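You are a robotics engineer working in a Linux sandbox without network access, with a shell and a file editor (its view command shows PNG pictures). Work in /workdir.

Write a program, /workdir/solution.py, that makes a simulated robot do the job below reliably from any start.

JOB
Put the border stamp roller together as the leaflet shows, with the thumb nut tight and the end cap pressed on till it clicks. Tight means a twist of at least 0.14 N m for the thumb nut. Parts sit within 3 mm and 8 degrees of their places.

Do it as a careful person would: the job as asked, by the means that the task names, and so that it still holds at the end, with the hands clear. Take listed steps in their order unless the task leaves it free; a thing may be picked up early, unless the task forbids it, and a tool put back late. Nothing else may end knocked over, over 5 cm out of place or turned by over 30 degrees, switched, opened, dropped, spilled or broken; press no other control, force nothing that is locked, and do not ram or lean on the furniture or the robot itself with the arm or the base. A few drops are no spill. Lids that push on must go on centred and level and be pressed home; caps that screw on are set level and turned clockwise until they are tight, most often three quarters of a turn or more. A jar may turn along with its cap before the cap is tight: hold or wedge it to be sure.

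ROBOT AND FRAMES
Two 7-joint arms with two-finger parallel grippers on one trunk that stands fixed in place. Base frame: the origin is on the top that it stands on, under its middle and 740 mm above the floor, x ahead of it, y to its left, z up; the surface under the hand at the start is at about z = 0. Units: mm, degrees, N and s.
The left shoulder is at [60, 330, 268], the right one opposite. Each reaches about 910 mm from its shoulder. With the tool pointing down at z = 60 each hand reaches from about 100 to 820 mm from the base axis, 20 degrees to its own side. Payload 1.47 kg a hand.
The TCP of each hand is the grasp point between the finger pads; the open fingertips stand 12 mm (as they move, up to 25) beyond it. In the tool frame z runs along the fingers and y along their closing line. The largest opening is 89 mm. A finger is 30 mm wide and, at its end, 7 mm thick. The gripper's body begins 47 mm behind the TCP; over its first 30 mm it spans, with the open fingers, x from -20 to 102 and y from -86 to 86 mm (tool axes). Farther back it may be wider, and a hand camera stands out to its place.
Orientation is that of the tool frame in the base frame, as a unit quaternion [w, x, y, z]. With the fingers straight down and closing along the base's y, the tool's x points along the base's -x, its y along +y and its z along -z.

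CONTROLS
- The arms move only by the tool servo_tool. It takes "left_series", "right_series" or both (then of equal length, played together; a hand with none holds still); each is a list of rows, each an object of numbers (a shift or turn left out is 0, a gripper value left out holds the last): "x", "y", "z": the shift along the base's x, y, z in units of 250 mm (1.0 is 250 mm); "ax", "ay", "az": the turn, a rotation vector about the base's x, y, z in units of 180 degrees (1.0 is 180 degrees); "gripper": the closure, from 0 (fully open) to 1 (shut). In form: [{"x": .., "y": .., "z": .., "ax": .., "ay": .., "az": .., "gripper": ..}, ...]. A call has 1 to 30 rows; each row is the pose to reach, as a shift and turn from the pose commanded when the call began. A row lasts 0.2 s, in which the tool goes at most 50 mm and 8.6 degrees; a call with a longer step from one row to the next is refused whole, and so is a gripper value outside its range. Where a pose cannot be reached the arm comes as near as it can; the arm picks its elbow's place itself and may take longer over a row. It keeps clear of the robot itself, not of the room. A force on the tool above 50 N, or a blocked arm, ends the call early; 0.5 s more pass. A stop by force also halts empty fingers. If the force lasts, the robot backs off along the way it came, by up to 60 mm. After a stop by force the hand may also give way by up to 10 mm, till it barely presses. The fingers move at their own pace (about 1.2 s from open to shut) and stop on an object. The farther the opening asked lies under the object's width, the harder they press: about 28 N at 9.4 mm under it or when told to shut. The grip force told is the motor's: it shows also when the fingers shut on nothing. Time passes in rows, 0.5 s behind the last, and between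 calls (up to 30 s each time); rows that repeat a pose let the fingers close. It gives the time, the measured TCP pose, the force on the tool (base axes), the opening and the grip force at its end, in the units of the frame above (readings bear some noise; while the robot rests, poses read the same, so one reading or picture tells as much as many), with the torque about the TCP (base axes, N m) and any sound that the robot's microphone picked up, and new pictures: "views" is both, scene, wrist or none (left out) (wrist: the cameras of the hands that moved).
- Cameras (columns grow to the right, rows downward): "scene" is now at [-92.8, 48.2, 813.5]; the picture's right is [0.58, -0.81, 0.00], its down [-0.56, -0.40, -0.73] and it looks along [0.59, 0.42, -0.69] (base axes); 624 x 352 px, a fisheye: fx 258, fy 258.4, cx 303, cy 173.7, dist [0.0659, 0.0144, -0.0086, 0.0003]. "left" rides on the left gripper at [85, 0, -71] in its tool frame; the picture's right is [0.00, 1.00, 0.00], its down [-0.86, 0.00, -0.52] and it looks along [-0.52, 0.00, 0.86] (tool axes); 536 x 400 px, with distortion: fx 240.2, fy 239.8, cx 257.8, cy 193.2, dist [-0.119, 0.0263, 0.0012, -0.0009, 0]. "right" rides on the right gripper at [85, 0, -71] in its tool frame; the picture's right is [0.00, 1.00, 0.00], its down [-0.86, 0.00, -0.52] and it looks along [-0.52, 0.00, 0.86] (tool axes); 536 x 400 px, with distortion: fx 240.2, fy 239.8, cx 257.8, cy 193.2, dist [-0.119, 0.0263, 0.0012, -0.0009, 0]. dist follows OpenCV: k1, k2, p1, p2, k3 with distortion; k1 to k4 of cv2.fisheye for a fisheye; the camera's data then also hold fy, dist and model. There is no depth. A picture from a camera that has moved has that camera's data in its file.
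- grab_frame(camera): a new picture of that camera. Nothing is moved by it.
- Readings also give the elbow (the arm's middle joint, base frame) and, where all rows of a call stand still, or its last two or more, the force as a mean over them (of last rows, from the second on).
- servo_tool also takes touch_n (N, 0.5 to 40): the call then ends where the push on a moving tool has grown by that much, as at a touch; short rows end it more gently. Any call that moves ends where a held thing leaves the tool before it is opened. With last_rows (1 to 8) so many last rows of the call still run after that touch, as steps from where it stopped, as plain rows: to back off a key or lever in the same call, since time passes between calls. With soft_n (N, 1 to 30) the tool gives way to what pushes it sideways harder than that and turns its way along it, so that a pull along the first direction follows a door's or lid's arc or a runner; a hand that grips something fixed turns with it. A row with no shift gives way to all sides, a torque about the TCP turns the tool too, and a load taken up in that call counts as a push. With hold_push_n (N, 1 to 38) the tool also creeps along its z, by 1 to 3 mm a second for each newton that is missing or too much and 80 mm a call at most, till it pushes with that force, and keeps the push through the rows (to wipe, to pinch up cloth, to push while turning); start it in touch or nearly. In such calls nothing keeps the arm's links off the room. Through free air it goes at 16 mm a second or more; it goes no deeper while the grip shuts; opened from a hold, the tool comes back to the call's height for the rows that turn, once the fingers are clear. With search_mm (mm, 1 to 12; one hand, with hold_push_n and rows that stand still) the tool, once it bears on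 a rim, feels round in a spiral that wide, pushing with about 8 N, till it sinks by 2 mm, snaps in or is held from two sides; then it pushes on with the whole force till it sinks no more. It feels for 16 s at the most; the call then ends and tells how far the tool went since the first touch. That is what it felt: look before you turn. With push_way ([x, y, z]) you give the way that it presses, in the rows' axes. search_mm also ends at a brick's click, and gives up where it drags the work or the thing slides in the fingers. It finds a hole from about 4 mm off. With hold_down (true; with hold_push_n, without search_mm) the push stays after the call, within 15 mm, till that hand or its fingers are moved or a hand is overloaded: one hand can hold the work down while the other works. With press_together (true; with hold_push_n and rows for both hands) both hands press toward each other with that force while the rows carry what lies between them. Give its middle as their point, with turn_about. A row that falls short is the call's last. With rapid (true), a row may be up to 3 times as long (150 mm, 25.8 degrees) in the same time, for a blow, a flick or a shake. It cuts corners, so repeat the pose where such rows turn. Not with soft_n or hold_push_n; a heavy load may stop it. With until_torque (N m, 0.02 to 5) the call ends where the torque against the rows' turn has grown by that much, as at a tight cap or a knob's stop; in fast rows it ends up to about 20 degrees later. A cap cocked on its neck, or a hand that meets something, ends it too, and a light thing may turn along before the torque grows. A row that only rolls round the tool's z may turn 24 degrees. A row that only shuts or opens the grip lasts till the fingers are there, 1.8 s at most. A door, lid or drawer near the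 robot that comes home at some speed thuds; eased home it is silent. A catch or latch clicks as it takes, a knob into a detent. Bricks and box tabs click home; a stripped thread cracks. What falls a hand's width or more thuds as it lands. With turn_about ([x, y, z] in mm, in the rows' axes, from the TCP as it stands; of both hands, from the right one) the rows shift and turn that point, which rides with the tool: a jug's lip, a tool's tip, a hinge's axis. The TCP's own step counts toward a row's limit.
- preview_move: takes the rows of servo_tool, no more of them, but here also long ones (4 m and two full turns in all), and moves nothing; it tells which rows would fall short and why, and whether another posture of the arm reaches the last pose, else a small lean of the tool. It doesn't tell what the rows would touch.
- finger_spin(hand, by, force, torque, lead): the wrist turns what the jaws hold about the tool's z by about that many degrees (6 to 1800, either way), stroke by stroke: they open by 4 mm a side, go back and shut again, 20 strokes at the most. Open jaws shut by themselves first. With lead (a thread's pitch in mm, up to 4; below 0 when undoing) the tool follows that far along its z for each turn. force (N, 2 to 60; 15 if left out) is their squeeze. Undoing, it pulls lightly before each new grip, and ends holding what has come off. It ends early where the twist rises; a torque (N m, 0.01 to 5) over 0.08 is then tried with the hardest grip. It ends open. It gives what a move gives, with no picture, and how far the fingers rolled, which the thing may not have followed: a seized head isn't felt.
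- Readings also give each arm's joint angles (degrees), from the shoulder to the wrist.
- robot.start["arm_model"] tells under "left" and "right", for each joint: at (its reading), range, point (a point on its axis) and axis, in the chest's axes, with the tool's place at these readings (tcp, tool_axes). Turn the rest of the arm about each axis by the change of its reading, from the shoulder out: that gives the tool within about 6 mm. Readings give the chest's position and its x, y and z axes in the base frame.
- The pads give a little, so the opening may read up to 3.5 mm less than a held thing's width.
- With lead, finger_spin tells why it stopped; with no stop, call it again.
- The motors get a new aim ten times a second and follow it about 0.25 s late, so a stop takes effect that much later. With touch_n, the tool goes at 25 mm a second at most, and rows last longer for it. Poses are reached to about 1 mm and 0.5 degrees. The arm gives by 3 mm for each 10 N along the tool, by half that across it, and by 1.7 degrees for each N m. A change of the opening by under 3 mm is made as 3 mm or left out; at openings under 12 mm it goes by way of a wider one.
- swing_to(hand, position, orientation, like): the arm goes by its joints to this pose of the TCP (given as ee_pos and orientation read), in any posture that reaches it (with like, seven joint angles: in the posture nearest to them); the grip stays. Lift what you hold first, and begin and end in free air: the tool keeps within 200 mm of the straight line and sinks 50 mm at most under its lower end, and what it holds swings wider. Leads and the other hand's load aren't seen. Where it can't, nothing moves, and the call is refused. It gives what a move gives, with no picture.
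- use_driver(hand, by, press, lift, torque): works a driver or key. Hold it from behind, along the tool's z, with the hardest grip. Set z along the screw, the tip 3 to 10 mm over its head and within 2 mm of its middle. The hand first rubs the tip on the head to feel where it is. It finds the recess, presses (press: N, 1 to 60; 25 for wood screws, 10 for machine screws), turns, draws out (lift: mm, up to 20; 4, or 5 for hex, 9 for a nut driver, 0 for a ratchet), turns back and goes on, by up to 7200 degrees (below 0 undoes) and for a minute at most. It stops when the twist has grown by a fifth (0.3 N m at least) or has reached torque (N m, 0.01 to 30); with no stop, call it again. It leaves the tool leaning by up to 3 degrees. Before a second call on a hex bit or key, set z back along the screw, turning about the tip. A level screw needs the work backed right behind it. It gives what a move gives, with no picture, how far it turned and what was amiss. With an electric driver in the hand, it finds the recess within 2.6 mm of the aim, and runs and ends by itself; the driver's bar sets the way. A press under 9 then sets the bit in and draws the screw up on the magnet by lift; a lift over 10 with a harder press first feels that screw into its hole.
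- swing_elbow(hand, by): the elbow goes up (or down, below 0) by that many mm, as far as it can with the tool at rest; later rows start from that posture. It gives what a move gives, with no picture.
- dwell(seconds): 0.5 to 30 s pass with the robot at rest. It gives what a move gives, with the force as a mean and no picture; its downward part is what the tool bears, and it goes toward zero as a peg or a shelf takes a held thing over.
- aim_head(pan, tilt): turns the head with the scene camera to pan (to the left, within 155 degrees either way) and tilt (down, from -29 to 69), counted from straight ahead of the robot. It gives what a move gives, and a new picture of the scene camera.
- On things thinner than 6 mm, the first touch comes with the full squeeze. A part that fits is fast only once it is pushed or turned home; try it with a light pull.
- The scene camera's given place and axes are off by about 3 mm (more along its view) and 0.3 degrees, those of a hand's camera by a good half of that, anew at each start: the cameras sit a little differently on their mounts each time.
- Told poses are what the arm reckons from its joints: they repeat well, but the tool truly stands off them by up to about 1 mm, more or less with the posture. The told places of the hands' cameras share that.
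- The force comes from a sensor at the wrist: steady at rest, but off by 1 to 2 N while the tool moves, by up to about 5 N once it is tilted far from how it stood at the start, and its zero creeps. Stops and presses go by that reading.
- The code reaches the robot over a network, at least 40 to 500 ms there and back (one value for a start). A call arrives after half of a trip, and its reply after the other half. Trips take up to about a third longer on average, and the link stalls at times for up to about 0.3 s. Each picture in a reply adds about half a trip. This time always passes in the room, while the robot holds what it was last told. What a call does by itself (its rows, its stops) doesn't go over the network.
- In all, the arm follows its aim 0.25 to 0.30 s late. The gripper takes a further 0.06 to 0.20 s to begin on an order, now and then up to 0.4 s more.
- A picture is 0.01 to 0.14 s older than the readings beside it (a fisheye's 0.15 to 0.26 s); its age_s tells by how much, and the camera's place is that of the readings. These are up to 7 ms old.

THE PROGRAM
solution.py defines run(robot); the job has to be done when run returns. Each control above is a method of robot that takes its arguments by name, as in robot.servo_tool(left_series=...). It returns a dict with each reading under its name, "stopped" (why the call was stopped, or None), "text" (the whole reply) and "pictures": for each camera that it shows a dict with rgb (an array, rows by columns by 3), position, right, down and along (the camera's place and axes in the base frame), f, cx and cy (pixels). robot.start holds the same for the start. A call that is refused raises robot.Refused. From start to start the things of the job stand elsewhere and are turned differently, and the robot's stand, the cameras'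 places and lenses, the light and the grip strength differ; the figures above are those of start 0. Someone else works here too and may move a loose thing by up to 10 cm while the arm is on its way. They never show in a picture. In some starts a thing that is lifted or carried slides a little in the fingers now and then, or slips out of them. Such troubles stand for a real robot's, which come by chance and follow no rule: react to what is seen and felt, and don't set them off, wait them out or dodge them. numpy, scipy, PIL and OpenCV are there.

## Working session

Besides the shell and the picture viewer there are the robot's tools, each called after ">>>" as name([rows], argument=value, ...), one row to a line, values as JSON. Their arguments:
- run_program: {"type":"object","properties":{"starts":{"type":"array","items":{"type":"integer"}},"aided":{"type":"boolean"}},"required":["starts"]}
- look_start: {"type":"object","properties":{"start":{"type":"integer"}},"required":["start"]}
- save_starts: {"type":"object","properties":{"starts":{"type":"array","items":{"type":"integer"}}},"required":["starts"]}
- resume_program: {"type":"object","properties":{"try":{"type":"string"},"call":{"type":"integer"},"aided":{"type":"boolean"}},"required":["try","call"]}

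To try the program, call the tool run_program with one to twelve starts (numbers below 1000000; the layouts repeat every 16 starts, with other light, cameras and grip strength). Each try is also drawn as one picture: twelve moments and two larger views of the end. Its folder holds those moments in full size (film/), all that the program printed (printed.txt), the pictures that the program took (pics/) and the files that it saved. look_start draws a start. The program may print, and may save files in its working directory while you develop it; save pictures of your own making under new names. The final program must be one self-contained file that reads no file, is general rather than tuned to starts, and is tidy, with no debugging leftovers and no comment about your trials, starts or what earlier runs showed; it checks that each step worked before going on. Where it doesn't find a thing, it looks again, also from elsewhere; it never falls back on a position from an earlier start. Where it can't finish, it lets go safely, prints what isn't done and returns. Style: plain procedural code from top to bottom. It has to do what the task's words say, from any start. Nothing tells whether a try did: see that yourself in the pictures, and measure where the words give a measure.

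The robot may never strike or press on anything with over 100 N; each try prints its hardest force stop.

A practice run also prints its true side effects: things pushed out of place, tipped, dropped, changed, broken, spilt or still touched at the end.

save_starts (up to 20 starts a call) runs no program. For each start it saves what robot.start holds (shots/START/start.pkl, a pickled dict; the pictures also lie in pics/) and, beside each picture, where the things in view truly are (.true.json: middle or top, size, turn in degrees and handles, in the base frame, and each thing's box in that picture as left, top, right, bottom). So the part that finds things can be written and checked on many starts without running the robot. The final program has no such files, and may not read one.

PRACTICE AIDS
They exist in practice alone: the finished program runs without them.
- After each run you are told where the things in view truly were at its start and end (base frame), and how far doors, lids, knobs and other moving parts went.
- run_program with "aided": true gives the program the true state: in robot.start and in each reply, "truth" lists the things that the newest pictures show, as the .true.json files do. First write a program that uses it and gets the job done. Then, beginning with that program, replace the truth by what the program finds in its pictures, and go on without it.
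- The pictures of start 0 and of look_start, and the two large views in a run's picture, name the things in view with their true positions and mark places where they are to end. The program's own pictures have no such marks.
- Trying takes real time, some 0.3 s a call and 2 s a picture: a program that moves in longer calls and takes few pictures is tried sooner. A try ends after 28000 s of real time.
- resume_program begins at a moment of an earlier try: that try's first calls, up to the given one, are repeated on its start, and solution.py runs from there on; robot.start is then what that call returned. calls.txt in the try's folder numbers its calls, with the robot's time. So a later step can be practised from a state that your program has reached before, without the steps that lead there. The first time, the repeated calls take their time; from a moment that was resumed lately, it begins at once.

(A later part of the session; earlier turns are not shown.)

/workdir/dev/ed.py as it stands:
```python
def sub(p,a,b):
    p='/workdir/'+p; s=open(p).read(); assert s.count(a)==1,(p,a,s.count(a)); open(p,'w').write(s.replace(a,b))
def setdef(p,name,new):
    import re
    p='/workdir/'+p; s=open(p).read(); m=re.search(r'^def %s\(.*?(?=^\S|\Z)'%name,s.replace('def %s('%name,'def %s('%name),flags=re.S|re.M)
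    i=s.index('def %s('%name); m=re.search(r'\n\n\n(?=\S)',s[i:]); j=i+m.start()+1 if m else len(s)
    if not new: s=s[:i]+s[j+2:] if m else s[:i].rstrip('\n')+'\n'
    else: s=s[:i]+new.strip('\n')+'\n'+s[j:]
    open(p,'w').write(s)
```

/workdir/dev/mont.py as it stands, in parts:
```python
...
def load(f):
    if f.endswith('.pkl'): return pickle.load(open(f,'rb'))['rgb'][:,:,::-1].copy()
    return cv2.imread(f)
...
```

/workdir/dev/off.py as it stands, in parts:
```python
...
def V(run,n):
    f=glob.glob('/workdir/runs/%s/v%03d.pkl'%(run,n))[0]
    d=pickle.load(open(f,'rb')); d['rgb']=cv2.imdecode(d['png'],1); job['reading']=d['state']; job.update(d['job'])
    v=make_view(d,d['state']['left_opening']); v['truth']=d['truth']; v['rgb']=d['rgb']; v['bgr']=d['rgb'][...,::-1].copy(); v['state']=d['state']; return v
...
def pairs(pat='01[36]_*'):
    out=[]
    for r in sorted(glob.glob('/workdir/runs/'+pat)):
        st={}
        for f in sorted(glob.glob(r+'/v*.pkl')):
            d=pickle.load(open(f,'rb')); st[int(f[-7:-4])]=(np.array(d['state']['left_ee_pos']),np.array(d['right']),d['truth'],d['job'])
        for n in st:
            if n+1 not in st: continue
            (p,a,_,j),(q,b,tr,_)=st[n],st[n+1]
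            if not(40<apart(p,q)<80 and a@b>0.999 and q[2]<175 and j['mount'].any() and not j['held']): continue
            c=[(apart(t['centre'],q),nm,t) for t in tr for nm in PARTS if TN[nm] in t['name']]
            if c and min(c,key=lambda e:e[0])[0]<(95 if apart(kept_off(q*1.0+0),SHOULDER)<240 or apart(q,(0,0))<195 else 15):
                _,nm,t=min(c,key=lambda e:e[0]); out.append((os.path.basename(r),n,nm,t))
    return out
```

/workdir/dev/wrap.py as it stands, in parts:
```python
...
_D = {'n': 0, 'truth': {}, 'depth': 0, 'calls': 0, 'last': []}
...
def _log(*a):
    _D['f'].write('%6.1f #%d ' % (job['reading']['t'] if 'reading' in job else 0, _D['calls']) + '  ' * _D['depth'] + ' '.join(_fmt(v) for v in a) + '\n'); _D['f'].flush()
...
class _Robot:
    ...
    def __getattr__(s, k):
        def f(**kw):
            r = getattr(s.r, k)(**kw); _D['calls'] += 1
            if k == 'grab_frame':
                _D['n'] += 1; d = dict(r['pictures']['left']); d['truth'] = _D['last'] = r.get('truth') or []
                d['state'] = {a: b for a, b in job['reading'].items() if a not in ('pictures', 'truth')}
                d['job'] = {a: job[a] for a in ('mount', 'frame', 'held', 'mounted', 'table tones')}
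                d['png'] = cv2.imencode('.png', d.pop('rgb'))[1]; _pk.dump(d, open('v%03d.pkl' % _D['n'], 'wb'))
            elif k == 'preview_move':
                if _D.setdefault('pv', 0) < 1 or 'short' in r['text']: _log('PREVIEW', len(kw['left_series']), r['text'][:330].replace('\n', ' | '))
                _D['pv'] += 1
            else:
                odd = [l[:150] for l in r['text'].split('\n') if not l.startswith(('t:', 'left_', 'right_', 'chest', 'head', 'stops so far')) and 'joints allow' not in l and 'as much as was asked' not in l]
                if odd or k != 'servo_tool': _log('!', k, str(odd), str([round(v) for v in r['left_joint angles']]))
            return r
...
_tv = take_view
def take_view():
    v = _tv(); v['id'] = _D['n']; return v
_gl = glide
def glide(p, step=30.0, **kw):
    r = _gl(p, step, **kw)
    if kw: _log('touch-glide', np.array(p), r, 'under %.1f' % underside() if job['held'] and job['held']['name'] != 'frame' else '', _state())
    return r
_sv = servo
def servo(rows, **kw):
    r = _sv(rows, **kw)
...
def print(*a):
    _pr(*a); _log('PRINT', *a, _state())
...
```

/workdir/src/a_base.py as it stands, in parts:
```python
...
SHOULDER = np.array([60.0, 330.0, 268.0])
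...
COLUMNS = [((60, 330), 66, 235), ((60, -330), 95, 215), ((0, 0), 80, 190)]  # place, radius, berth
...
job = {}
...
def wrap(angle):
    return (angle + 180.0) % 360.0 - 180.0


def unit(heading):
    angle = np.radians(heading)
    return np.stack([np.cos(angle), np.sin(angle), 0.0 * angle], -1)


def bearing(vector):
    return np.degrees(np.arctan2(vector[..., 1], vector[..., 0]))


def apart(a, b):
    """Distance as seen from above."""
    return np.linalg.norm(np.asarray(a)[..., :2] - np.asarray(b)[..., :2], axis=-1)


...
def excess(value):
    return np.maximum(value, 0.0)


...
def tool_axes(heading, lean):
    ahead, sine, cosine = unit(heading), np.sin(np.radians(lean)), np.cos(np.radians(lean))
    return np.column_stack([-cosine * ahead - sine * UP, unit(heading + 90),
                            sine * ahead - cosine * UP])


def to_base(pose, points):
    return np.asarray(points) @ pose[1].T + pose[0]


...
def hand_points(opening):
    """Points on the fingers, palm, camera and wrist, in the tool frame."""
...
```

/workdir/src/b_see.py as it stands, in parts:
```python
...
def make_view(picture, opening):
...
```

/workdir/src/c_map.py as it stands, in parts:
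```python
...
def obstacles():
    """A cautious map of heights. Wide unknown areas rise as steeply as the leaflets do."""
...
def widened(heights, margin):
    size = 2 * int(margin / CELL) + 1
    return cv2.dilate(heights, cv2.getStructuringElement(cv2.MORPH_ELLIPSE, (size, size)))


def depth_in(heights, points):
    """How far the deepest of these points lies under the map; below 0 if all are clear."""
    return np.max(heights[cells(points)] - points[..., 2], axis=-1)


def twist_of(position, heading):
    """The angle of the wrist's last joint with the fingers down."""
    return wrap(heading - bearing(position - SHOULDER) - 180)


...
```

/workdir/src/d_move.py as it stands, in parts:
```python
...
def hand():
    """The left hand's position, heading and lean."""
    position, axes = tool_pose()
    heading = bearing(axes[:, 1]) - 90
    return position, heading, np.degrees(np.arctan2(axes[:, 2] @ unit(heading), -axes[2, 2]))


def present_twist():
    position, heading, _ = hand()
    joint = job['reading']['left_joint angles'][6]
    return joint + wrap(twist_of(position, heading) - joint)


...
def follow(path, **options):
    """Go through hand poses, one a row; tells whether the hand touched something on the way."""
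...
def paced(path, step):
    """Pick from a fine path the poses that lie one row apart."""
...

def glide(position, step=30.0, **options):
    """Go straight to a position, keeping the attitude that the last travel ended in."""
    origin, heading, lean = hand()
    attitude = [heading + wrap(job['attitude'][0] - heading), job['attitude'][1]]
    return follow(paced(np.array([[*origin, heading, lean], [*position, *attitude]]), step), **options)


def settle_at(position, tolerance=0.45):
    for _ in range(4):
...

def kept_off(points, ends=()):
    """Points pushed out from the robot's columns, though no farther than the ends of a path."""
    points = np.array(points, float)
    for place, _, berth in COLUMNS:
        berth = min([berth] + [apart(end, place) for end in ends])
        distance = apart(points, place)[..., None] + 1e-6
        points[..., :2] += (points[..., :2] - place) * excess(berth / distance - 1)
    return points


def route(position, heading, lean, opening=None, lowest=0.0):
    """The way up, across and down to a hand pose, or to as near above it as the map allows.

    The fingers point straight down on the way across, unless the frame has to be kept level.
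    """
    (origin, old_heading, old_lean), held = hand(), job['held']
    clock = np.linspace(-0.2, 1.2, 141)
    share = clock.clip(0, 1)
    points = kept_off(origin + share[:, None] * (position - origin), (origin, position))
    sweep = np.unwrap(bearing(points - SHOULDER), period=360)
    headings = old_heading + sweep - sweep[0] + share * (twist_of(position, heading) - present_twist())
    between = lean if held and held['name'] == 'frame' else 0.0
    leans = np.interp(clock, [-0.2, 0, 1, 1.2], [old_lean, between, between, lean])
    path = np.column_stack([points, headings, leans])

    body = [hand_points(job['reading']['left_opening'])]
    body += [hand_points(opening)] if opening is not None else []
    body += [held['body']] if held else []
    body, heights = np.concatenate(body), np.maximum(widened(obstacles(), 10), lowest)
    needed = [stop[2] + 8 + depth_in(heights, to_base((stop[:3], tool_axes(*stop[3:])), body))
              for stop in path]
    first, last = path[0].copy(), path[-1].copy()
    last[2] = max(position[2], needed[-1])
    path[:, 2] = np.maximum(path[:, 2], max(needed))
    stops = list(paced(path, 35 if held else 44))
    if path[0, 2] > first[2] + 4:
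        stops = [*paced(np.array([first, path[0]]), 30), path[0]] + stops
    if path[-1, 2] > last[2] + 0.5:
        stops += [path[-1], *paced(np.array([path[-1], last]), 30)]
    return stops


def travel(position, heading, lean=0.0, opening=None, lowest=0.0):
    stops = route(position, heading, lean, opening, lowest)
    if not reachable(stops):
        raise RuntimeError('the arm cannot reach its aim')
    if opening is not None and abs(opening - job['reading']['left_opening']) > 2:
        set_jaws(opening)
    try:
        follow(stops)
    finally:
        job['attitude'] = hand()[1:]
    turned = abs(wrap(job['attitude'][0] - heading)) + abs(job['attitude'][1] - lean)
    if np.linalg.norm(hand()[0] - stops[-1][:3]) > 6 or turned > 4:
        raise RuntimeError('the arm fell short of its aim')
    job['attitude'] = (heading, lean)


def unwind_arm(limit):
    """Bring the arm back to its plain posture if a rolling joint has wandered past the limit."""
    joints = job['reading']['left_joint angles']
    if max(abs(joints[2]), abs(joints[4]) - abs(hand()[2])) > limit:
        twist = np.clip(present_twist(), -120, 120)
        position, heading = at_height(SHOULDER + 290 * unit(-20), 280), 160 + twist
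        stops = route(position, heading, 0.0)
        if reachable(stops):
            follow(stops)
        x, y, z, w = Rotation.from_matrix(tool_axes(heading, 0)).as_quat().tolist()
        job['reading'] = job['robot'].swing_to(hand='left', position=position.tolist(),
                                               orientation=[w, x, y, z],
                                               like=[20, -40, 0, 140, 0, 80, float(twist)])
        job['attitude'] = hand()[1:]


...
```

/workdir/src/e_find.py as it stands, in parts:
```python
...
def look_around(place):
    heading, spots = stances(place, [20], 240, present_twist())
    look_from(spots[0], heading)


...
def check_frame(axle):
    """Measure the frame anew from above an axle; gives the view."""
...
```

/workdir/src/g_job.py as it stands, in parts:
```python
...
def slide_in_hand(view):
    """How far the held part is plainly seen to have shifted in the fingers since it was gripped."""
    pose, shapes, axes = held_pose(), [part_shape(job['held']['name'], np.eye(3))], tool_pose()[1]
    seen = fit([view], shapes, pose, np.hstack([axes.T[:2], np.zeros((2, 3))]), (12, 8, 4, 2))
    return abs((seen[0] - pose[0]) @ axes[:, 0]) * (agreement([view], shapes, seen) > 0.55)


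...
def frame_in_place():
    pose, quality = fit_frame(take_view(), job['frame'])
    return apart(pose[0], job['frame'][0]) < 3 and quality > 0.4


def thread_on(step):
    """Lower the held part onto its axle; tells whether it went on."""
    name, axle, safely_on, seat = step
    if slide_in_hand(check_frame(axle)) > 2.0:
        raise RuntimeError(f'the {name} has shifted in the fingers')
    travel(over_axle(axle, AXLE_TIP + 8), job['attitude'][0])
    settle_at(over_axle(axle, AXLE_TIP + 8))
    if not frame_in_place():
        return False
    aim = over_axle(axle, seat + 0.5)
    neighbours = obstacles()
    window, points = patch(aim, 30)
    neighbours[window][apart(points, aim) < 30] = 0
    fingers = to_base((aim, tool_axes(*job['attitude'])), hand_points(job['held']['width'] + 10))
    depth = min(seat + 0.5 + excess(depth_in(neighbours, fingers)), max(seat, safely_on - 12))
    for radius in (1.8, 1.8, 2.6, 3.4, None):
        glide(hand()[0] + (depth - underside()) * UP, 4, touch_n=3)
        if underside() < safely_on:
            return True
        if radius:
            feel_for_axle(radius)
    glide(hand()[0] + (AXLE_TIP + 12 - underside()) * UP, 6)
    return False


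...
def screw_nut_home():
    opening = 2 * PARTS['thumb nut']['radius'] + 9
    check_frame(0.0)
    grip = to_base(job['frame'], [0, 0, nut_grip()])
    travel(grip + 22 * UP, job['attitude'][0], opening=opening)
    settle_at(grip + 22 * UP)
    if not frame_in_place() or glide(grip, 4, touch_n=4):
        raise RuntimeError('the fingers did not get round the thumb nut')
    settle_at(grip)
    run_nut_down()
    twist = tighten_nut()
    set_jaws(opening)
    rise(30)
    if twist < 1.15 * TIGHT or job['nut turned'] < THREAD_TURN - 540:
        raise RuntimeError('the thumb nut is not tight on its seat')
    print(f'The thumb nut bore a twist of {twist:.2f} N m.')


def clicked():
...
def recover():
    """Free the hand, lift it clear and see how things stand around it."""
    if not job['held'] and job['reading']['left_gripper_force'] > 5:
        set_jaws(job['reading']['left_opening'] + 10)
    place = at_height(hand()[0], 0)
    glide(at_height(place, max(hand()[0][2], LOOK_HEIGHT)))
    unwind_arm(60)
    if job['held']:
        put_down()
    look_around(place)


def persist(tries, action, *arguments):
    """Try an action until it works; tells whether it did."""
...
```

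View /tmp/m.png

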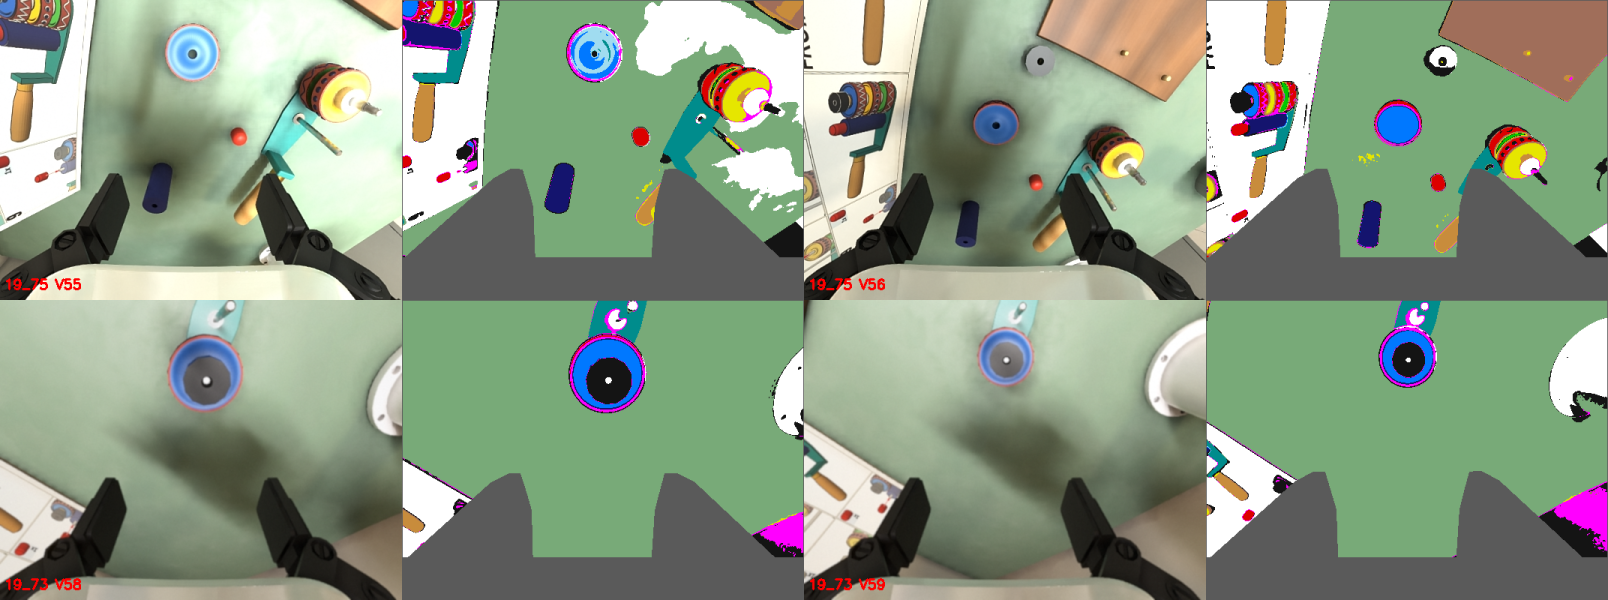

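```bash
cd /workdir && cat > /tmp/e7.py <<'EOF'
exec(open('dev/ed.py').read())
G='src/g_job.py'; D='src/d_move.py'
sub(G,"if slide_in_hand(check_frame(axle)) > 2.0:","if slide_in_hand(check_frame(axle)) > 2.5 and name != 'spacer':")
sub(G,"""    print(f'The thumb nut bore a twist of {twist:.2f} N m.')
""","""    print(f'The thumb nut bore a twist of {twist:.2f} N m.')
    persist(1, check_frame, 0.0)
""")
sub(G,"""    look_around(place)
""","""    look_around(place)
    if job['frame'] is not None and apart(place, to_base(job['frame'], [90, 0, 0])) < 250:
        check_frame(0.0)
""")
setdef(D,'glide','''
def glide(position, step=30.0, **options):
    """Go straight to a position; a small error in the attitude last aimed at is made good."""
    origin, heading, lean = hand()
    error = wrap(np.subtract(job['attitude'], (heading, lean)))
    job['attitude'] = (heading, lean) + error * (abs(error).max() < 4)
    return follow(paced(np.array([[*origin, heading, lean], [*position, *job['attitude']]]), step), **options)
''')
setdef(D,'kept_off','''
def kept_off(points, ends=()):
    """Points brought within easy reach and clear of the columns, no more so than a path's ends."""
    points = np.array(points, float)
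    for place, _, berth in COLUMNS:
        berth = min([berth] + [apart(end, place) for end in ends])
        distance = apart(points, place)[..., None] + 1e-6
        points[..., :2] += (points[..., :2] - place) * excess(berth / distance - 1)
    farthest = max([660.0] + [apart(end, SHOULDER) for end in ends])
    return points - unit(bearing(points - SHOULDER)) * excess(apart(points, SHOULDER) - farthest)[..., None]
''')
setdef(D,'route','''
def route(position, heading, lean, opening=None, lowest=0.0):
    """The way up, across and down to a hand pose, or to as near above it as the map allows.

    The fingers point straight down on the way across, unless the frame has to be kept level;
    the lean changes where the arm has room for it.
    """
    (origin, old_heading, old_lean), held = hand(), job['held']
    start = kept_off(origin) if abs(old_lean) > 3 else origin
    end = kept_off(position) if abs(lean) > 3 else position
    share = np.linspace(0, 1, 60)
    points = kept_off(start + share[:, None] * (end - start), (start, end))
    sweep = np.unwrap(bearing(np.vstack([origin, points, position]) - SHOULDER), period=360)
    heading = old_heading + sweep[-1] - sweep[0] + twist_of(position, heading) - present_twist()
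    sweep = sweep[1:-1] - sweep[1]
    headings = old_heading + sweep + share * (heading - old_heading - sweep[-1])
    between = lean if held and held['name'] == 'frame' else 0.0
    across = np.column_stack([points, headings, between + 0 * share])
    first, last = np.array([*origin, old_heading, old_lean]), np.array([*position, heading, lean])
    path = np.vstack([np.linspace(first, [*start, old_heading, old_lean], 12),
                      np.linspace([*start, old_heading, old_lean], across[0], 12), across,
                      np.linspace(across[-1], [*end, heading, lean], 12),
                      np.linspace([*end, heading, lean], last, 12)])

    body = [hand_points(job['reading']['left_opening'])]
    body += [hand_points(opening)] if opening is not None else []
    body += [held['body']] if held else []
    body, heights = np.concatenate(body), np.maximum(widened(obstacles(), 10), lowest)
    needed = [stop[2] + 8 + depth_in(heights, to_base((stop[:3], tool_axes(*stop[3:])), body))
              for stop in path]
    last[2] = max(position[2], needed[-1])
    path[:, 2] = np.maximum(path[:, 2], max(needed))
    stops = list(paced(path, 35 if held else 44))
    if path[0, 2] > first[2] + 4:
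        stops = [*paced(np.array([first, path[0]]), 30), path[0]] + stops
    if path[-1, 2] > last[2] + 0.5:
        stops += [path[-1], *paced(np.array([path[-1], last]), 30)]
    return stops
''')
sub(D,"""    try:
        follow(stops)
    finally:
        job['attitude'] = hand()[1:]
    turned = abs(wrap(job['attitude'][0] - heading)) + abs(job['attitude'][1] - lean)
    if np.linalg.norm(hand()[0] - stops[-1][:3]) > 6 or turned > 4:
        raise RuntimeError('the arm fell short of its aim')
    job['attitude'] = (heading, lean)
""","""    follow(stops)
    job['attitude'] = (heading, lean)
    if (np.linalg.norm(hand()[0] - stops[-1][:3]) > 6
            or abs(wrap(np.subtract(hand()[1:], job['attitude']))).max() > 3):
        raise RuntimeError('the arm fell short of its aim')
""")
sub(D,"""float(twist)])
        job['attitude'] = hand()[1:]
""","""float(twist)])
""")
sub(D,"np.linspace(0, 1, 60)","np.linspace(0, 1, 100)")
setdef('src/b_see.py','take_view','''
def take_view():
    """A view from the hand camera; a washed-out picture is taken once more."""
    for _ in range(2):
        picture = job['robot'].grab_frame(camera='left')['pictures']['left']
        if np.median(picture['rgb'][:300, :, 1]) < 205:
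            break
    return make_view(picture, job['reading']['left_opening'])
''')
sub('dev/wrap.py',"""                d['state'] =""","""                med = np.median(d['rgb'][:300, :, 1])
                if med >= 205 or _D.get('med', 0) >= 205: _log('BRIGHT', _D['n'], med)
                _D['med'] = med
                d['state'] =""")
EOF
python3 /tmp/e7.py; dev/mk.sh wrap; cd dev; cat > t13.py <<'EOF'
exec(open('/workdir/dev/off.py').read())
for r in sorted(glob.glob('/workdir/runs/019_*')):
    m=[np.median(cv2.imdecode(pickle.load(open(f,'rb'))['png'],1)[:300,:,1]) for f in sorted(glob.glob(r+'/v*.pkl'))]
    print(r[-2:],np.percentile(m,[0,10,50,90,100]),end='; ')
job.update(pickle.load(open(sorted(glob.glob('/workdir/runs/019_start78/job14*.pkl'))[0],'rb'))); V('019_start78',34)
print(np.array(route(np.array([153.5,241.9,50]),200.9,32,34)).round(0)[::2])
EOF
python3 t13.py
```

```text
1575 solution.py
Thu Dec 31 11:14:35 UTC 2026
66 [119.  133.1 156.5 177.  202. ]; 68 [122.  132.3 145.5 161.  180. ]; 69 [110.  121.4 134.  147.  164. ]; 71 [124.  141.6 163.  182.4 201. ]; 72 [101.  122.  140.  150.4 159. ]; 73 [127.  137.6 167.  184.  197. ]; 74 [131.  155.8 180.  198.8 209. ]; 75 [139.  166.4 200.  221.  238. ]; 76 [142.  163.6 198.  220.6 231. ]; 77 [119.  127.4 143.  153.  190. ]; 78 [117.  140.7 152.  165.2 176. ]; 79 [124.  146.2 181.5 201.  222. ]; [[ 227.  164.  105. -136.    0.]
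 [ 230.  167.   73. -151.    0.]
 [ 231.  169.   73. -159.    7.]
 [ 231.  169.   73. -159.   21.]
 [ 214.  185.   73. -159.   32.]
 [ 154.  242.   73. -159.   32.]]
```

>>> run_program(starts=[75,78,80,81,82,83,85,86,89,90,93,95], aided=true)

```text
start 75: the program ran to its end; ended at 432 s after 395 calls; force stops 0; side effects: none; picture: runs/025_start75/film.png
truly, at the start (base frame, mm): roller frame middle [247.0, 119.0, 40.0], turned -90.0 degrees; green stamp wheel middle [375.0, 142.0, 7.0], turned 8.0 degrees; spacer middle [433.0, -189.0, 5.0], turned -35.0 degrees; yellow stamp wheel middle [158.0, 2.0, 7.0], turned 70.0 degrees; spacer middle [424.0, -30.0, 5.0], turned 135.0 degrees; blue stamp wheel middle [386.0, 53.0, 7.0], turned 149.0 degrees; ink roller middle [373.0, 208.0, 31.0], turned 140.0 degrees; thumb nut middle [371.0, -25.0, 9.0], turned -180.0 degrees; end cap middle [303.0, 118.0, 9.0], turned -11.0 degrees; leaflet middle [581.0, 80.0, 133.0], turned -90.0 degrees; peg board middle [297.0, -100.0, 18.0], turned -90.0 degrees
truly, at the end (base frame, mm): roller frame middle [255.0, 117.0, 40.0], turned -96.0 degrees; green stamp wheel middle [245.0, 28.0, 13.0], turned -179.0 degrees; yellow stamp wheel middle [246.0, 28.0, 37.0], turned -58.0 degrees; blue stamp wheel middle [245.0, 28.0, 61.0], turned 31.0 degrees; ink roller middle [250.0, 69.0, 37.0], turned 95.0 degrees; thumb nut middle [245.0, 28.0, 77.0], turned 173.0 degrees; end cap middle [250.0, 69.0, 78.0], turned -90.0 degrees; peg board middle [297.0, -100.0, 18.0], turned -90.0 degrees; leaflet middle [581.0, 80.0, 133.0], turned -90.0 degrees; project board middle [287.0, -400.0, 6.0], turned -90.0 degrees; leaflet middle [581.0,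 -520.0, 133.0], turned -90.0 degrees
The thumb nut bore a twist of 0.24 N m.
The roller is put together.

start 78: the program ran to its end; ended at 551 s after 422 calls; force stops 0; side effects: none; picture: runs/025_start78/film.png
truly, at the start (base frame, mm): roller frame middle [254.0, 463.0, 40.0], turned 40.0 degrees; green stamp wheel middle [397.0, 410.0, 7.0], turned -95.0 degrees; spacer middle [418.0, 156.0, 5.0], turned 122.0 degrees; yellow stamp wheel middle [339.0, 690.0, 7.0], turned 35.0 degrees; spacer middle [151.0, 241.0, 5.0], turned 44.0 degrees; blue stamp wheel middle [475.0, 300.0, 7.0], turned 180.0 degrees; ink roller middle [479.0, 228.0, 31.0], turned 80.0 degrees; thumb nut middle [311.0, 159.0, 9.0], turned 81.0 degrees; end cap middle [200.0, 328.0, 9.0], turned -3.0 degrees; project board middle [337.0, -50.0, 6.0], turned -90.0 degrees; peg board middle [347.0, 250.0, 18.0], turned -90.0 degrees; leaflet middle [631.0, -170.0, 133.0], turned -90.0 degrees
truly, at the end (base frame, mm): roller frame middle [254.0, 466.0, 40.0], turned 39.0 degrees; green stamp wheel middle [323.0, 522.0, 13.0], turned -1.0 degrees; yellow stamp wheel middle [323.0, 522.0, 37.0], turned -12.0 degrees; blue stamp wheel middle [323.0, 522.0, 61.0], turned 112.0 degrees; ink roller middle [291.0, 496.0, 37.0], turned 129.0 degrees; thumb nut middle [323.0, 522.0, 77.0], turned 118.0 degrees; end cap middle [291.0, 496.0, 78.0], turned 61.0 degrees; peg board middle [347.0, 250.0, 18.0], turned -90.0 degrees; leaflet middle [625.0, 417.0, 133.0], turned -90.0 degrees
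Setback: the arm cannot reach its aim.
The thumb nut bore a twist of 0.22 N m.
The roller is put together.

start 80: the program ran to its end; ended at 539 s after 453 calls; force stops 0; side effects: none; picture: runs/025_start80/film.png
truly, at the start (base frame, mm): roller frame middle [140.0, 554.0, 40.0], turned -21.0 degrees; green stamp wheel middle [367.0, 555.0, 7.0], turned -175.0 degrees; spacer middle [452.0, 398.0, 5.0], turned -15.0 degrees; yellow stamp wheel middle [357.0, 668.0, 7.0], turned -176.0 degrees; spacer middle [337.0, 439.0, 5.0], turned -145.0 degrees; blue stamp wheel middle [164.0, 436.0, 7.0], turned 28.0 degrees; ink roller middle [238.0, 201.0, 31.0], turned -162.0 degrees; thumb nut middle [415.0, 633.0, 9.0], turned 2.0 degrees; end cap middle [373.0, 185.0, 9.0], turned -21.0 degrees; leaflet middle [631.0, -120.0, 133.0], turned -90.0 degrees; project board middle [337.0, 0.0, 6.0], turned -90.0 degrees; peg board middle [347.0, 300.0, 18.0], turned -90.0 degrees
truly, at the end (base frame, mm): roller frame middle [145.0, 558.0, 40.0], turned -20.0 degrees; green stamp wheel middle [228.0, 528.0, 13.0], turned 94.0 degrees; yellow stamp wheel middle [229.0, 528.0, 37.0], turned 170.0 degrees; blue stamp wheel middle [229.0, 528.0, 61.0], turned -61.0 degrees; ink roller middle [190.0, 542.0, 37.0], turned -14.0 degrees; thumb nut middle [229.0, 528.0, 77.0], turned 29.0 degrees; end cap middle [190.0, 542.0, 78.0], turned 58.0 degrees; peg board middle [347.0, 300.0, 18.0], turned -90.0 degrees; leaflet middle [602.0, 581.0, 133.0], turned -89.0 degrees
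The thumb nut bore a twist of 0.19 N m.
The roller is put together.

start 81: the program ran to its end; ended at 430 s after 375 calls; force stops 0; side effects: none; picture: runs/025_start81/film.png
truly, at the start (base frame, mm): roller frame middle [259.0, 107.0, 40.0], turned -64.0 degrees; green stamp wheel middle [391.0, 151.0, 7.0], turned -151.0 degrees; spacer middle [484.0, -181.0, 15.0], turned 54.0 degrees; yellow stamp wheel middle [348.0, -45.0, 7.0], turned 4.0 degrees; spacer middle [362.0, -160.0, 15.0], turned 19.0 degrees; blue stamp wheel middle [471.0, 123.0, 7.0], turned -99.0 degrees; ink roller middle [230.0, -113.0, 31.0], turned 74.0 degrees; thumb nut middle [395.0, 70.0, 9.0], turned 153.0 degrees; peg board middle [416.0, -156.0, 18.0], turned -85.0 degrees; leaflet middle [631.0, 30.0, 133.0], turned -90.0 degrees; project board middle [337.0, -450.0, 6.0], turned -90.0 degrees
truly, at the end (base frame, mm): roller frame middle [260.0, 105.0, 40.0], turned -66.0 degrees; green stamp wheel middle [296.0, 24.0, 13.0], turned -120.0 degrees; yellow stamp wheel middle [297.0, 24.0, 37.0], turned -36.0 degrees; blue stamp wheel middle [297.0, 24.0, 61.0], turned 149.0 degrees; ink roller middle [279.0, 62.0, 37.0], turned 97.0 degrees; thumb nut middle [296.0, 24.0, 77.0], turned 148.0 degrees; end cap middle [279.0, 62.0, 78.0], turned 94.0 degrees; peg board middle [416.0, -156.0, 18.0], turned -85.0 degrees; project board middle [337.0, -450.0, 6.0], turned -90.0 degrees; leaflet middle [631.0, 30.0, 133.0], turned -90.0 degrees
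Setback: the spacer is no longer where it was.
The thumb nut bore a twist of 0.22 N m.
The roller is put together.

start 82: the program ran to its end; ended at 494 s after 372 calls; force stops 0; side effects: none; picture: runs/025_start82/film.png
truly, at the start (base frame, mm): roller frame middle [302.0, 214.0, 40.0], turned -86.0 degrees; green stamp wheel middle [208.0, 121.0, 7.0], turned -100.0 degrees; spacer middle [485.0, -154.0, 5.0], turned -28.0 degrees; yellow stamp wheel middle [456.0, 220.0, 7.0], turned 168.0 degrees; spacer middle [392.0, 198.0, 5.0], turned 127.0 degrees; blue stamp wheel middle [422.0, 112.0, 7.0], turned -147.0 degrees; ink roller middle [396.0, 29.0, 31.0], turned -7.0 degrees; thumb nut middle [392.0, 253.0, 9.0], turned 20.0 degrees; end cap middle [205.0, -85.0, 9.0], turned -139.0 degrees; peg board middle [347.0, -50.0, 18.0], turned -90.0 degrees; leaflet middle [623.0, 66.0, 133.0], turned -92.0 degrees
truly, at the end (base frame, mm): roller frame middle [309.0, 217.0, 40.0], turned -88.0 degrees; green stamp wheel middle [312.0, 128.0, 13.0], turned -77.0 degrees; yellow stamp wheel middle [312.0, 128.0, 37.0], turned 124.0 degrees; blue stamp wheel middle [312.0, 128.0, 61.0], turned 130.0 degrees; ink roller middle [311.0, 170.0, 37.0], turned -2.0 degrees; thumb nut middle [312.0, 128.0, 77.0], turned -9.0 degrees; end cap middle [310.0, 169.0, 78.0], turned -108.0 degrees; peg board middle [347.0, -50.0, 18.0], turned -90.0 degrees; leaflet middle [623.0, 66.0, 133.0], turned -92.0 degrees; project board middle [337.0, -350.0, 6.0], turned -90.0 degrees
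The thumb nut bore a twist of 0.23 N m.
The roller is put together.

start 83: the program ran to its end; ended at 528 s after 391 calls; force stops 0; side effects: none; picture: runs/025_start83/film.png
truly, at the start (base frame, mm): roller frame middle [231.0, 255.0, 40.0], turned -125.0 degrees; green stamp wheel middle [423.0, 227.0, 7.0], turned -131.0 degrees; spacer middle [256.0, 109.0, 15.0], turned 175.0 degrees; yellow stamp wheel middle [437.0, 394.0, 7.0], turned -167.0 degrees; spacer middle [249.0, -155.0, 5.0], turned -143.0 degrees; blue stamp wheel middle [462.0, -61.0, 7.0], turned -166.0 degrees; ink roller middle [489.0, 26.0, 31.0], turned 46.0 degrees; thumb nut middle [328.0, 26.0, 19.0], turned 27.0 degrees; end cap middle [330.0, 71.0, 19.0], turned 109.0 degrees; peg board middle [256.0, 60.0, 18.0], turned -101.0 degrees; leaflet middle [633.0, 111.0, 133.0], turned -90.0 degrees; project board middle [337.0, -350.0, 6.0], turned -90.0 degrees
truly, at the end (base frame, mm): roller frame middle [353.0, 262.0, 40.0], turned -125.0 degrees; green stamp wheel middle [302.0, 189.0, 13.0], turned -158.0 degrees; yellow stamp wheel middle [303.0, 188.0, 37.0], turned 83.0 degrees; blue stamp wheel middle [302.0, 188.0, 61.0], turned 130.0 degrees; ink roller middle [326.0, 223.0, 37.0], turned 37.0 degrees; thumb nut middle [302.0, 189.0, 77.0], turned -10.0 degrees; end cap middle [326.0, 222.0, 78.0], turned 88.0 degrees; peg board middle [256.0, 60.0, 18.0], turned -101.0 degrees; leaflet middle [633.0, 111.0, 133.0], turned -90.0 degrees; project board middle [337.0, -350.0, 6.0], turned -90.0 degrees
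The thumb nut bore a twist of 0.20 N m.
The roller is put together.

start 85: the program ran to its end; ended at 648 s after 389 calls; force stops 0; side effects: none; picture: runs/025_start85/film.png
truly, at the start (base frame, mm): roller frame middle [253.0, 697.0, 40.0], turned -89.0 degrees; green stamp wheel middle [262.0, 517.0, 7.0], turned 176.0 degrees; spacer middle [204.0, 508.0, 5.0], turned -3.0 degrees; yellow stamp wheel middle [428.0, 678.0, 7.0], turned -72.0 degrees; spacer middle [301.0, 243.0, 5.0], turned 45.0 degrees; blue stamp wheel middle [350.0, 627.0, 7.0], turned 87.0 degrees; ink roller middle [191.0, 462.0, 31.0], turned -121.0 degrees; thumb nut middle [515.0, 292.0, 9.0], turned -174.0 degrees; end cap middle [402.0, 488.0, 9.0], turned 105.0 degrees; project board middle [337.0, 50.0, 6.0], turned -90.0 degrees; leaflet middle [631.0, -70.0, 133.0], turned -90.0 degrees; peg board middle [347.0, 350.0, 18.0], turned -90.0 degrees
truly, at the end (base frame, mm): roller frame middle [264.0, 698.0, 40.0], turned -93.0 degrees; green stamp wheel middle [259.0, 609.0, 13.0], turned 103.0 degrees; yellow stamp wheel middle [259.0, 610.0, 37.0], turned -107.0 degrees; blue stamp wheel middle [259.0, 610.0, 61.0], turned 7.0 degrees; ink roller middle [261.0, 650.0, 37.0], turned -138.0 degrees; thumb nut middle [259.0, 609.0, 77.0], turned -115.0 degrees; end cap middle [261.0, 650.0, 78.0], turned 135.0 degrees; peg board middle [347.0, 350.0, 18.0], turned -90.0 degrees; leaflet middle [632.0, 536.0, 133.0], turned -90.0 degrees
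The thumb nut bore a twist of 0.20 N m.
The roller is put together.

start 86: the program ran to its end; ended at 524 s after 462 calls; force stops 0; side effects: none; picture: runs/025_start86/film.png
truly, at the start (base frame, mm): roller frame middle [207.0, -51.0, 40.0], turned 176.0 degrees; green stamp wheel middle [225.0, 152.0, 7.0], turned -43.0 degrees; spacer middle [409.0, 140.0, 5.0], turned -4.0 degrees; yellow stamp wheel middle [444.0, 66.0, 7.0], turned -83.0 degrees; spacer middle [236.0, -177.0, 5.0], turned -152.0 degrees; blue stamp wheel middle [331.0, 94.0, 7.0], turned 105.0 degrees; ink roller middle [318.0, 18.0, 31.0], turned 82.0 degrees; thumb nut middle [414.0, -96.0, 14.0], turned 5.0 degrees; leaflet middle [631.0, 30.0, 133.0], turned -90.0 degrees; project board middle [337.0, -450.0, 6.0], turned -90.0 degrees; leaflet middle [631.0, -570.0, 133.0], turned -90.0 degrees; peg board middle [368.0, -169.0, 18.0], turned -89.0 degrees
truly, at the end (base frame, mm): roller frame middle [262.0, -105.0, 40.0], turned 175.0 degrees; green stamp wheel middle [174.0, -96.0, 13.0], turned -146.0 degrees; yellow stamp wheel middle [174.0, -96.0, 37.0], turned -174.0 degrees; blue stamp wheel middle [174.0, -96.0, 61.0], turned -32.0 degrees; ink roller middle [214.0, -100.0, 37.0], turned 52.0 degrees; thumb nut middle [173.0, -96.0, 77.0], turned 29.0 degrees; end cap middle [214.0, -100.0, 78.0], turned -19.0 degrees; peg board middle [368.0, -169.0, 18.0], turned -89.0 degrees; project board middle [337.0, -450.0, 6.0], turned -90.0 degrees; leaflet middle [631.0, 30.0, 133.0], turned -90.0 degrees
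Setback: the jaws did not close properly on the green wheel.
Setback: the green wheel is not plain to see where it was expected.
The thumb nut bore a twist of 0.21 N m.
The roller is put together.

start 89: the program ran to its end; ended at 486 s after 392 calls; force stops 0; side effects: none; picture: runs/025_start89/film.png
truly, at the start (base frame, mm): roller frame middle [282.0, 213.0, 40.0], turned -154.0 degrees; green stamp wheel middle [180.0, -110.0, 7.0], turned 42.0 degrees; spacer middle [398.0, -65.0, 15.0], turned 135.0 degrees; yellow stamp wheel middle [400.0, 63.0, 7.0], turned 15.0 degrees; spacer middle [484.0, -159.0, 5.0], turned -142.0 degrees; blue stamp wheel middle [295.0, -7.0, 7.0], turned 3.0 degrees; ink roller middle [187.0, -226.0, 31.0], turned -20.0 degrees; thumb nut middle [374.0, -247.0, 9.0], turned -148.0 degrees; end cap middle [489.0, -99.0, 9.0], turned -52.0 degrees; leaflet middle [624.0, 19.0, 133.0], turned -88.0 degrees; peg board middle [344.0, -115.0, 18.0], turned -86.0 degrees; project board middle [337.0, -450.0, 6.0], turned -90.0 degrees
truly, at the end (base frame, mm): roller frame middle [315.0, 196.0, 40.0], turned -125.0 degrees; green stamp wheel middle [264.0, 123.0, 13.0], turned 61.0 degrees; yellow stamp wheel middle [264.0, 123.0, 37.0], turned -15.0 degrees; blue stamp wheel middle [264.0, 123.0, 61.0], turned -53.0 degrees; ink roller middle [288.0, 157.0, 37.0], turned 43.0 degrees; thumb nut middle [264.0, 123.0, 77.0], turned -128.0 degrees; end cap middle [288.0, 157.0, 78.0], turned -62.0 degrees; project board middle [337.0, -450.0, 6.0], turned -90.0 degrees; peg board middle [344.0, -115.0, 18.0], turned -86.0 degrees; leaflet middle [624.0, 19.0, 133.0], turned -88.0 degrees
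The thumb nut bore a twist of 0.20 N m.
The roller is put together.

start 90: the program ran to its end; ended at 436 s after 388 calls; force stops 0; side effects: none; picture: runs/025_start90/film.png
truly, at the start (base frame, mm): roller frame middle [319.0, 169.0, 40.0], turned -94.0 degrees; green stamp wheel middle [440.0, 224.0, 7.0], turned -146.0 degrees; spacer middle [208.0, -85.0, 5.0], turned 82.0 degrees; yellow stamp wheel middle [285.0, 383.0, 7.0], turned 64.0 degrees; spacer middle [437.0, -77.0, 15.0], turned 75.0 degrees; blue stamp wheel middle [224.0, 53.0, 7.0], turned 7.0 degrees; ink roller middle [404.0, -136.0, 31.0], turned 31.0 degrees; thumb nut middle [396.0, 128.0, 9.0], turned 159.0 degrees; end cap middle [481.0, 25.0, 9.0], turned -86.0 degrees; leaflet middle [631.0, 130.0, 133.0], turned -90.0 degrees; project board middle [337.0, -350.0, 6.0], turned -90.0 degrees; peg board middle [359.0, -37.0, 18.0], turned -90.0 degrees; leaflet middle [631.0, -470.0, 133.0], turned -90.0 degrees
truly, at the end (base frame, mm): roller frame middle [324.0, 168.0, 40.0], turned -99.0 degrees; green stamp wheel middle [311.0, 80.0, 13.0], turned -154.0 degrees; yellow stamp wheel middle [312.0, 80.0, 37.0], turned -36.0 degrees; blue stamp wheel middle [311.0, 80.0, 61.0], turned -19.0 degrees; ink roller middle [317.0, 121.0, 37.0], turned 37.0 degrees; thumb nut middle [311.0, 80.0, 77.0], turned -177.0 degrees; end cap middle [317.0, 121.0, 78.0], turned -106.0 degrees; peg board middle [359.0, -37.0, 18.0], turned -90.0 degrees; leaflet middle [631.0, 130.0, 133.0], turned -90.0 degrees; project board middle [337.0, -350.0, 6.0], turned -90.0 degrees
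Setback: the yellow wheel is no longer where it was.
The thumb nut bore a twist of 0.21 N m.
The roller is put together.

start 93: the program ran to its end; ended at 503 s after 426 calls; force stops 0; side effects: none; picture: runs/025_start93/film.png
truly, at the start (base frame, mm): roller frame middle [249.0, 573.0, 40.0], turned -36.0 degrees; green stamp wheel middle [438.0, 405.0, 7.0], turned 120.0 degrees; spacer middle [463.0, 200.0, 5.0], turned -178.0 degrees; yellow stamp wheel middle [415.0, 648.0, 7.0], turned -177.0 degrees; spacer middle [308.0, 395.0, 5.0], turned -171.0 degrees; blue stamp wheel middle [441.0, 565.0, 7.0], turned -96.0 degrees; ink roller middle [211.0, 179.0, 31.0], turned -101.0 degrees; thumb nut middle [263.0, 251.0, 19.0], turned -21.0 degrees; end cap middle [365.0, 453.0, 9.0], turned 124.0 degrees; leaflet middle [629.0, 452.0, 133.0], turned -91.0 degrees; project board middle [337.0, -50.0, 6.0], turned -90.0 degrees; peg board middle [347.0, 250.0, 18.0], turned -90.0 degrees; leaflet middle [631.0, -170.0, 133.0], turned -90.0 degrees
truly, at the end (base frame, mm): roller frame middle [205.0, 542.0, 40.0], turned -40.0 degrees; green stamp wheel middle [273.0, 485.0, 13.0], turned 133.0 degrees; yellow stamp wheel middle [274.0, 485.0, 37.0], turned 146.0 degrees; blue stamp wheel middle [274.0, 485.0, 61.0], turned -153.0 degrees; ink roller middle [242.0, 511.0, 37.0], turned 3.0 degrees; thumb nut middle [274.0, 485.0, 77.0], turned 48.0 degrees; end cap middle [242.0, 511.0, 78.0], turned 144.0 degrees; peg board middle [347.0, 250.0, 18.0], turned -90.0 degrees; leaflet middle [629.0, 452.0, 133.0], turned -91.0 degrees
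The thumb nut bore a twist of 0.19 N m.
The roller is put together.

start 95: the program ran to its end; ended at 436 s after 376 calls; force stops 0; side effects: none; picture: runs/025_start95/film.png
truly, at the start (base frame, mm): roller frame middle [231.0, 104.0, 40.0], turned 17.0 degrees; green stamp wheel middle [438.0, 339.0, 7.0], turned 140.0 degrees; spacer middle [120.0, -79.0, 5.0], turned -72.0 degrees; yellow stamp wheel middle [444.0, 167.0, 7.0], turned -93.0 degrees; spacer middle [411.0, -76.0, 15.0], turned 32.0 degrees; blue stamp wheel middle [310.0, 281.0, 7.0], turned 166.0 degrees; ink roller middle [277.0, -141.0, 14.0], turned -174.0 degrees; thumb nut middle [460.0, -153.0, 9.0], turned 137.0 degrees; end cap middle [448.0, 77.0, 9.0], turned 168.0 degrees; project board middle [337.0, -350.0, 6.0], turned -90.0 degrees; peg board middle [348.0, -35.0, 18.0], turned -86.0 degrees; leaflet middle [631.0, 130.0, 133.0], turned -90.0 degrees; leaflet middle [631.0, -470.0, 133.0], turned -90.0 degrees
truly, at the end (base frame, mm): roller frame middle [233.0, 107.0, 40.0], turned 11.0 degrees; green stamp wheel middle [320.0, 124.0, 13.0], turned 66.0 degrees; yellow stamp wheel middle [320.0, 124.0, 37.0], turned -139.0 degrees; blue stamp wheel middle [320.0, 124.0, 61.0], turned 57.0 degrees; ink roller middle [280.0, 116.0, 37.0], turned -43.0 degrees; thumb nut middle [320.0, 124.0, 77.0], turned 151.0 degrees; end cap middle [280.0, 116.0, 78.0], turned 157.0 degrees; peg board middle [348.0, -35.0, 18.0], turned -86.0 degrees; leaflet middle [631.0, 130.0, 133.0], turned -90.0 degrees; project board middle [337.0, -350.0, 6.0], turned -90.0 degrees
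The thumb nut bore a twist of 0.20 N m.
The roller is put together.
```

```bash
cd /workdir && wc -l src/*.py && ls runs | tail -15 && grep -h BRIGHT runs/025_*/log.txt | head -20
```

```text
  169 src/a_base.py
  325 src/b_see.py
  141 src/c_map.py
  191 src/d_move.py
  167 src/e_find.py
  222 src/f_grasp.py
  269 src/g_job.py
 1484 total
024_start73
024_start74
024_start77
025_start75
025_start78
025_start80
025_start81
025_start82
025_start83
025_start85
025_start86
025_start89
025_start90
025_start93
025_start95
   7.1 #4   BRIGHT 1 207.00
   7.1 #5   BRIGHT 2 196.00
  11.1 #11   BRIGHT 4 224.00
  11.1 #12   BRIGHT 5 217.00
  13.2 #15   BRIGHT 6 220.00
  13.2 #16   BRIGHT 7 215.00
  16.0 #19   BRIGHT 8 175.00
  56.1 #59 BRIGHT 19 223.00
  56.1 #60 BRIGHT 20 227.00
  61.0 #67 BRIGHT 21 200.00
  77.5 #76   BRIGHT 22 213.00
  77.5 #77   BRIGHT 23 196.00
  96.2 #96 BRIGHT 27 214.00
  96.2 #97 BRIGHT 28 216.00
 101.1 #104 BRIGHT 29 228.00
 101.1 #105 BRIGHT 30 202.00
 112.3 #115 BRIGHT 32 207.00
 112.3 #116 BRIGHT 33 206.00
 113.9 #119 BRIGHT 34 169.00
 130.9 #132 BRIGHT 36 225.00
```

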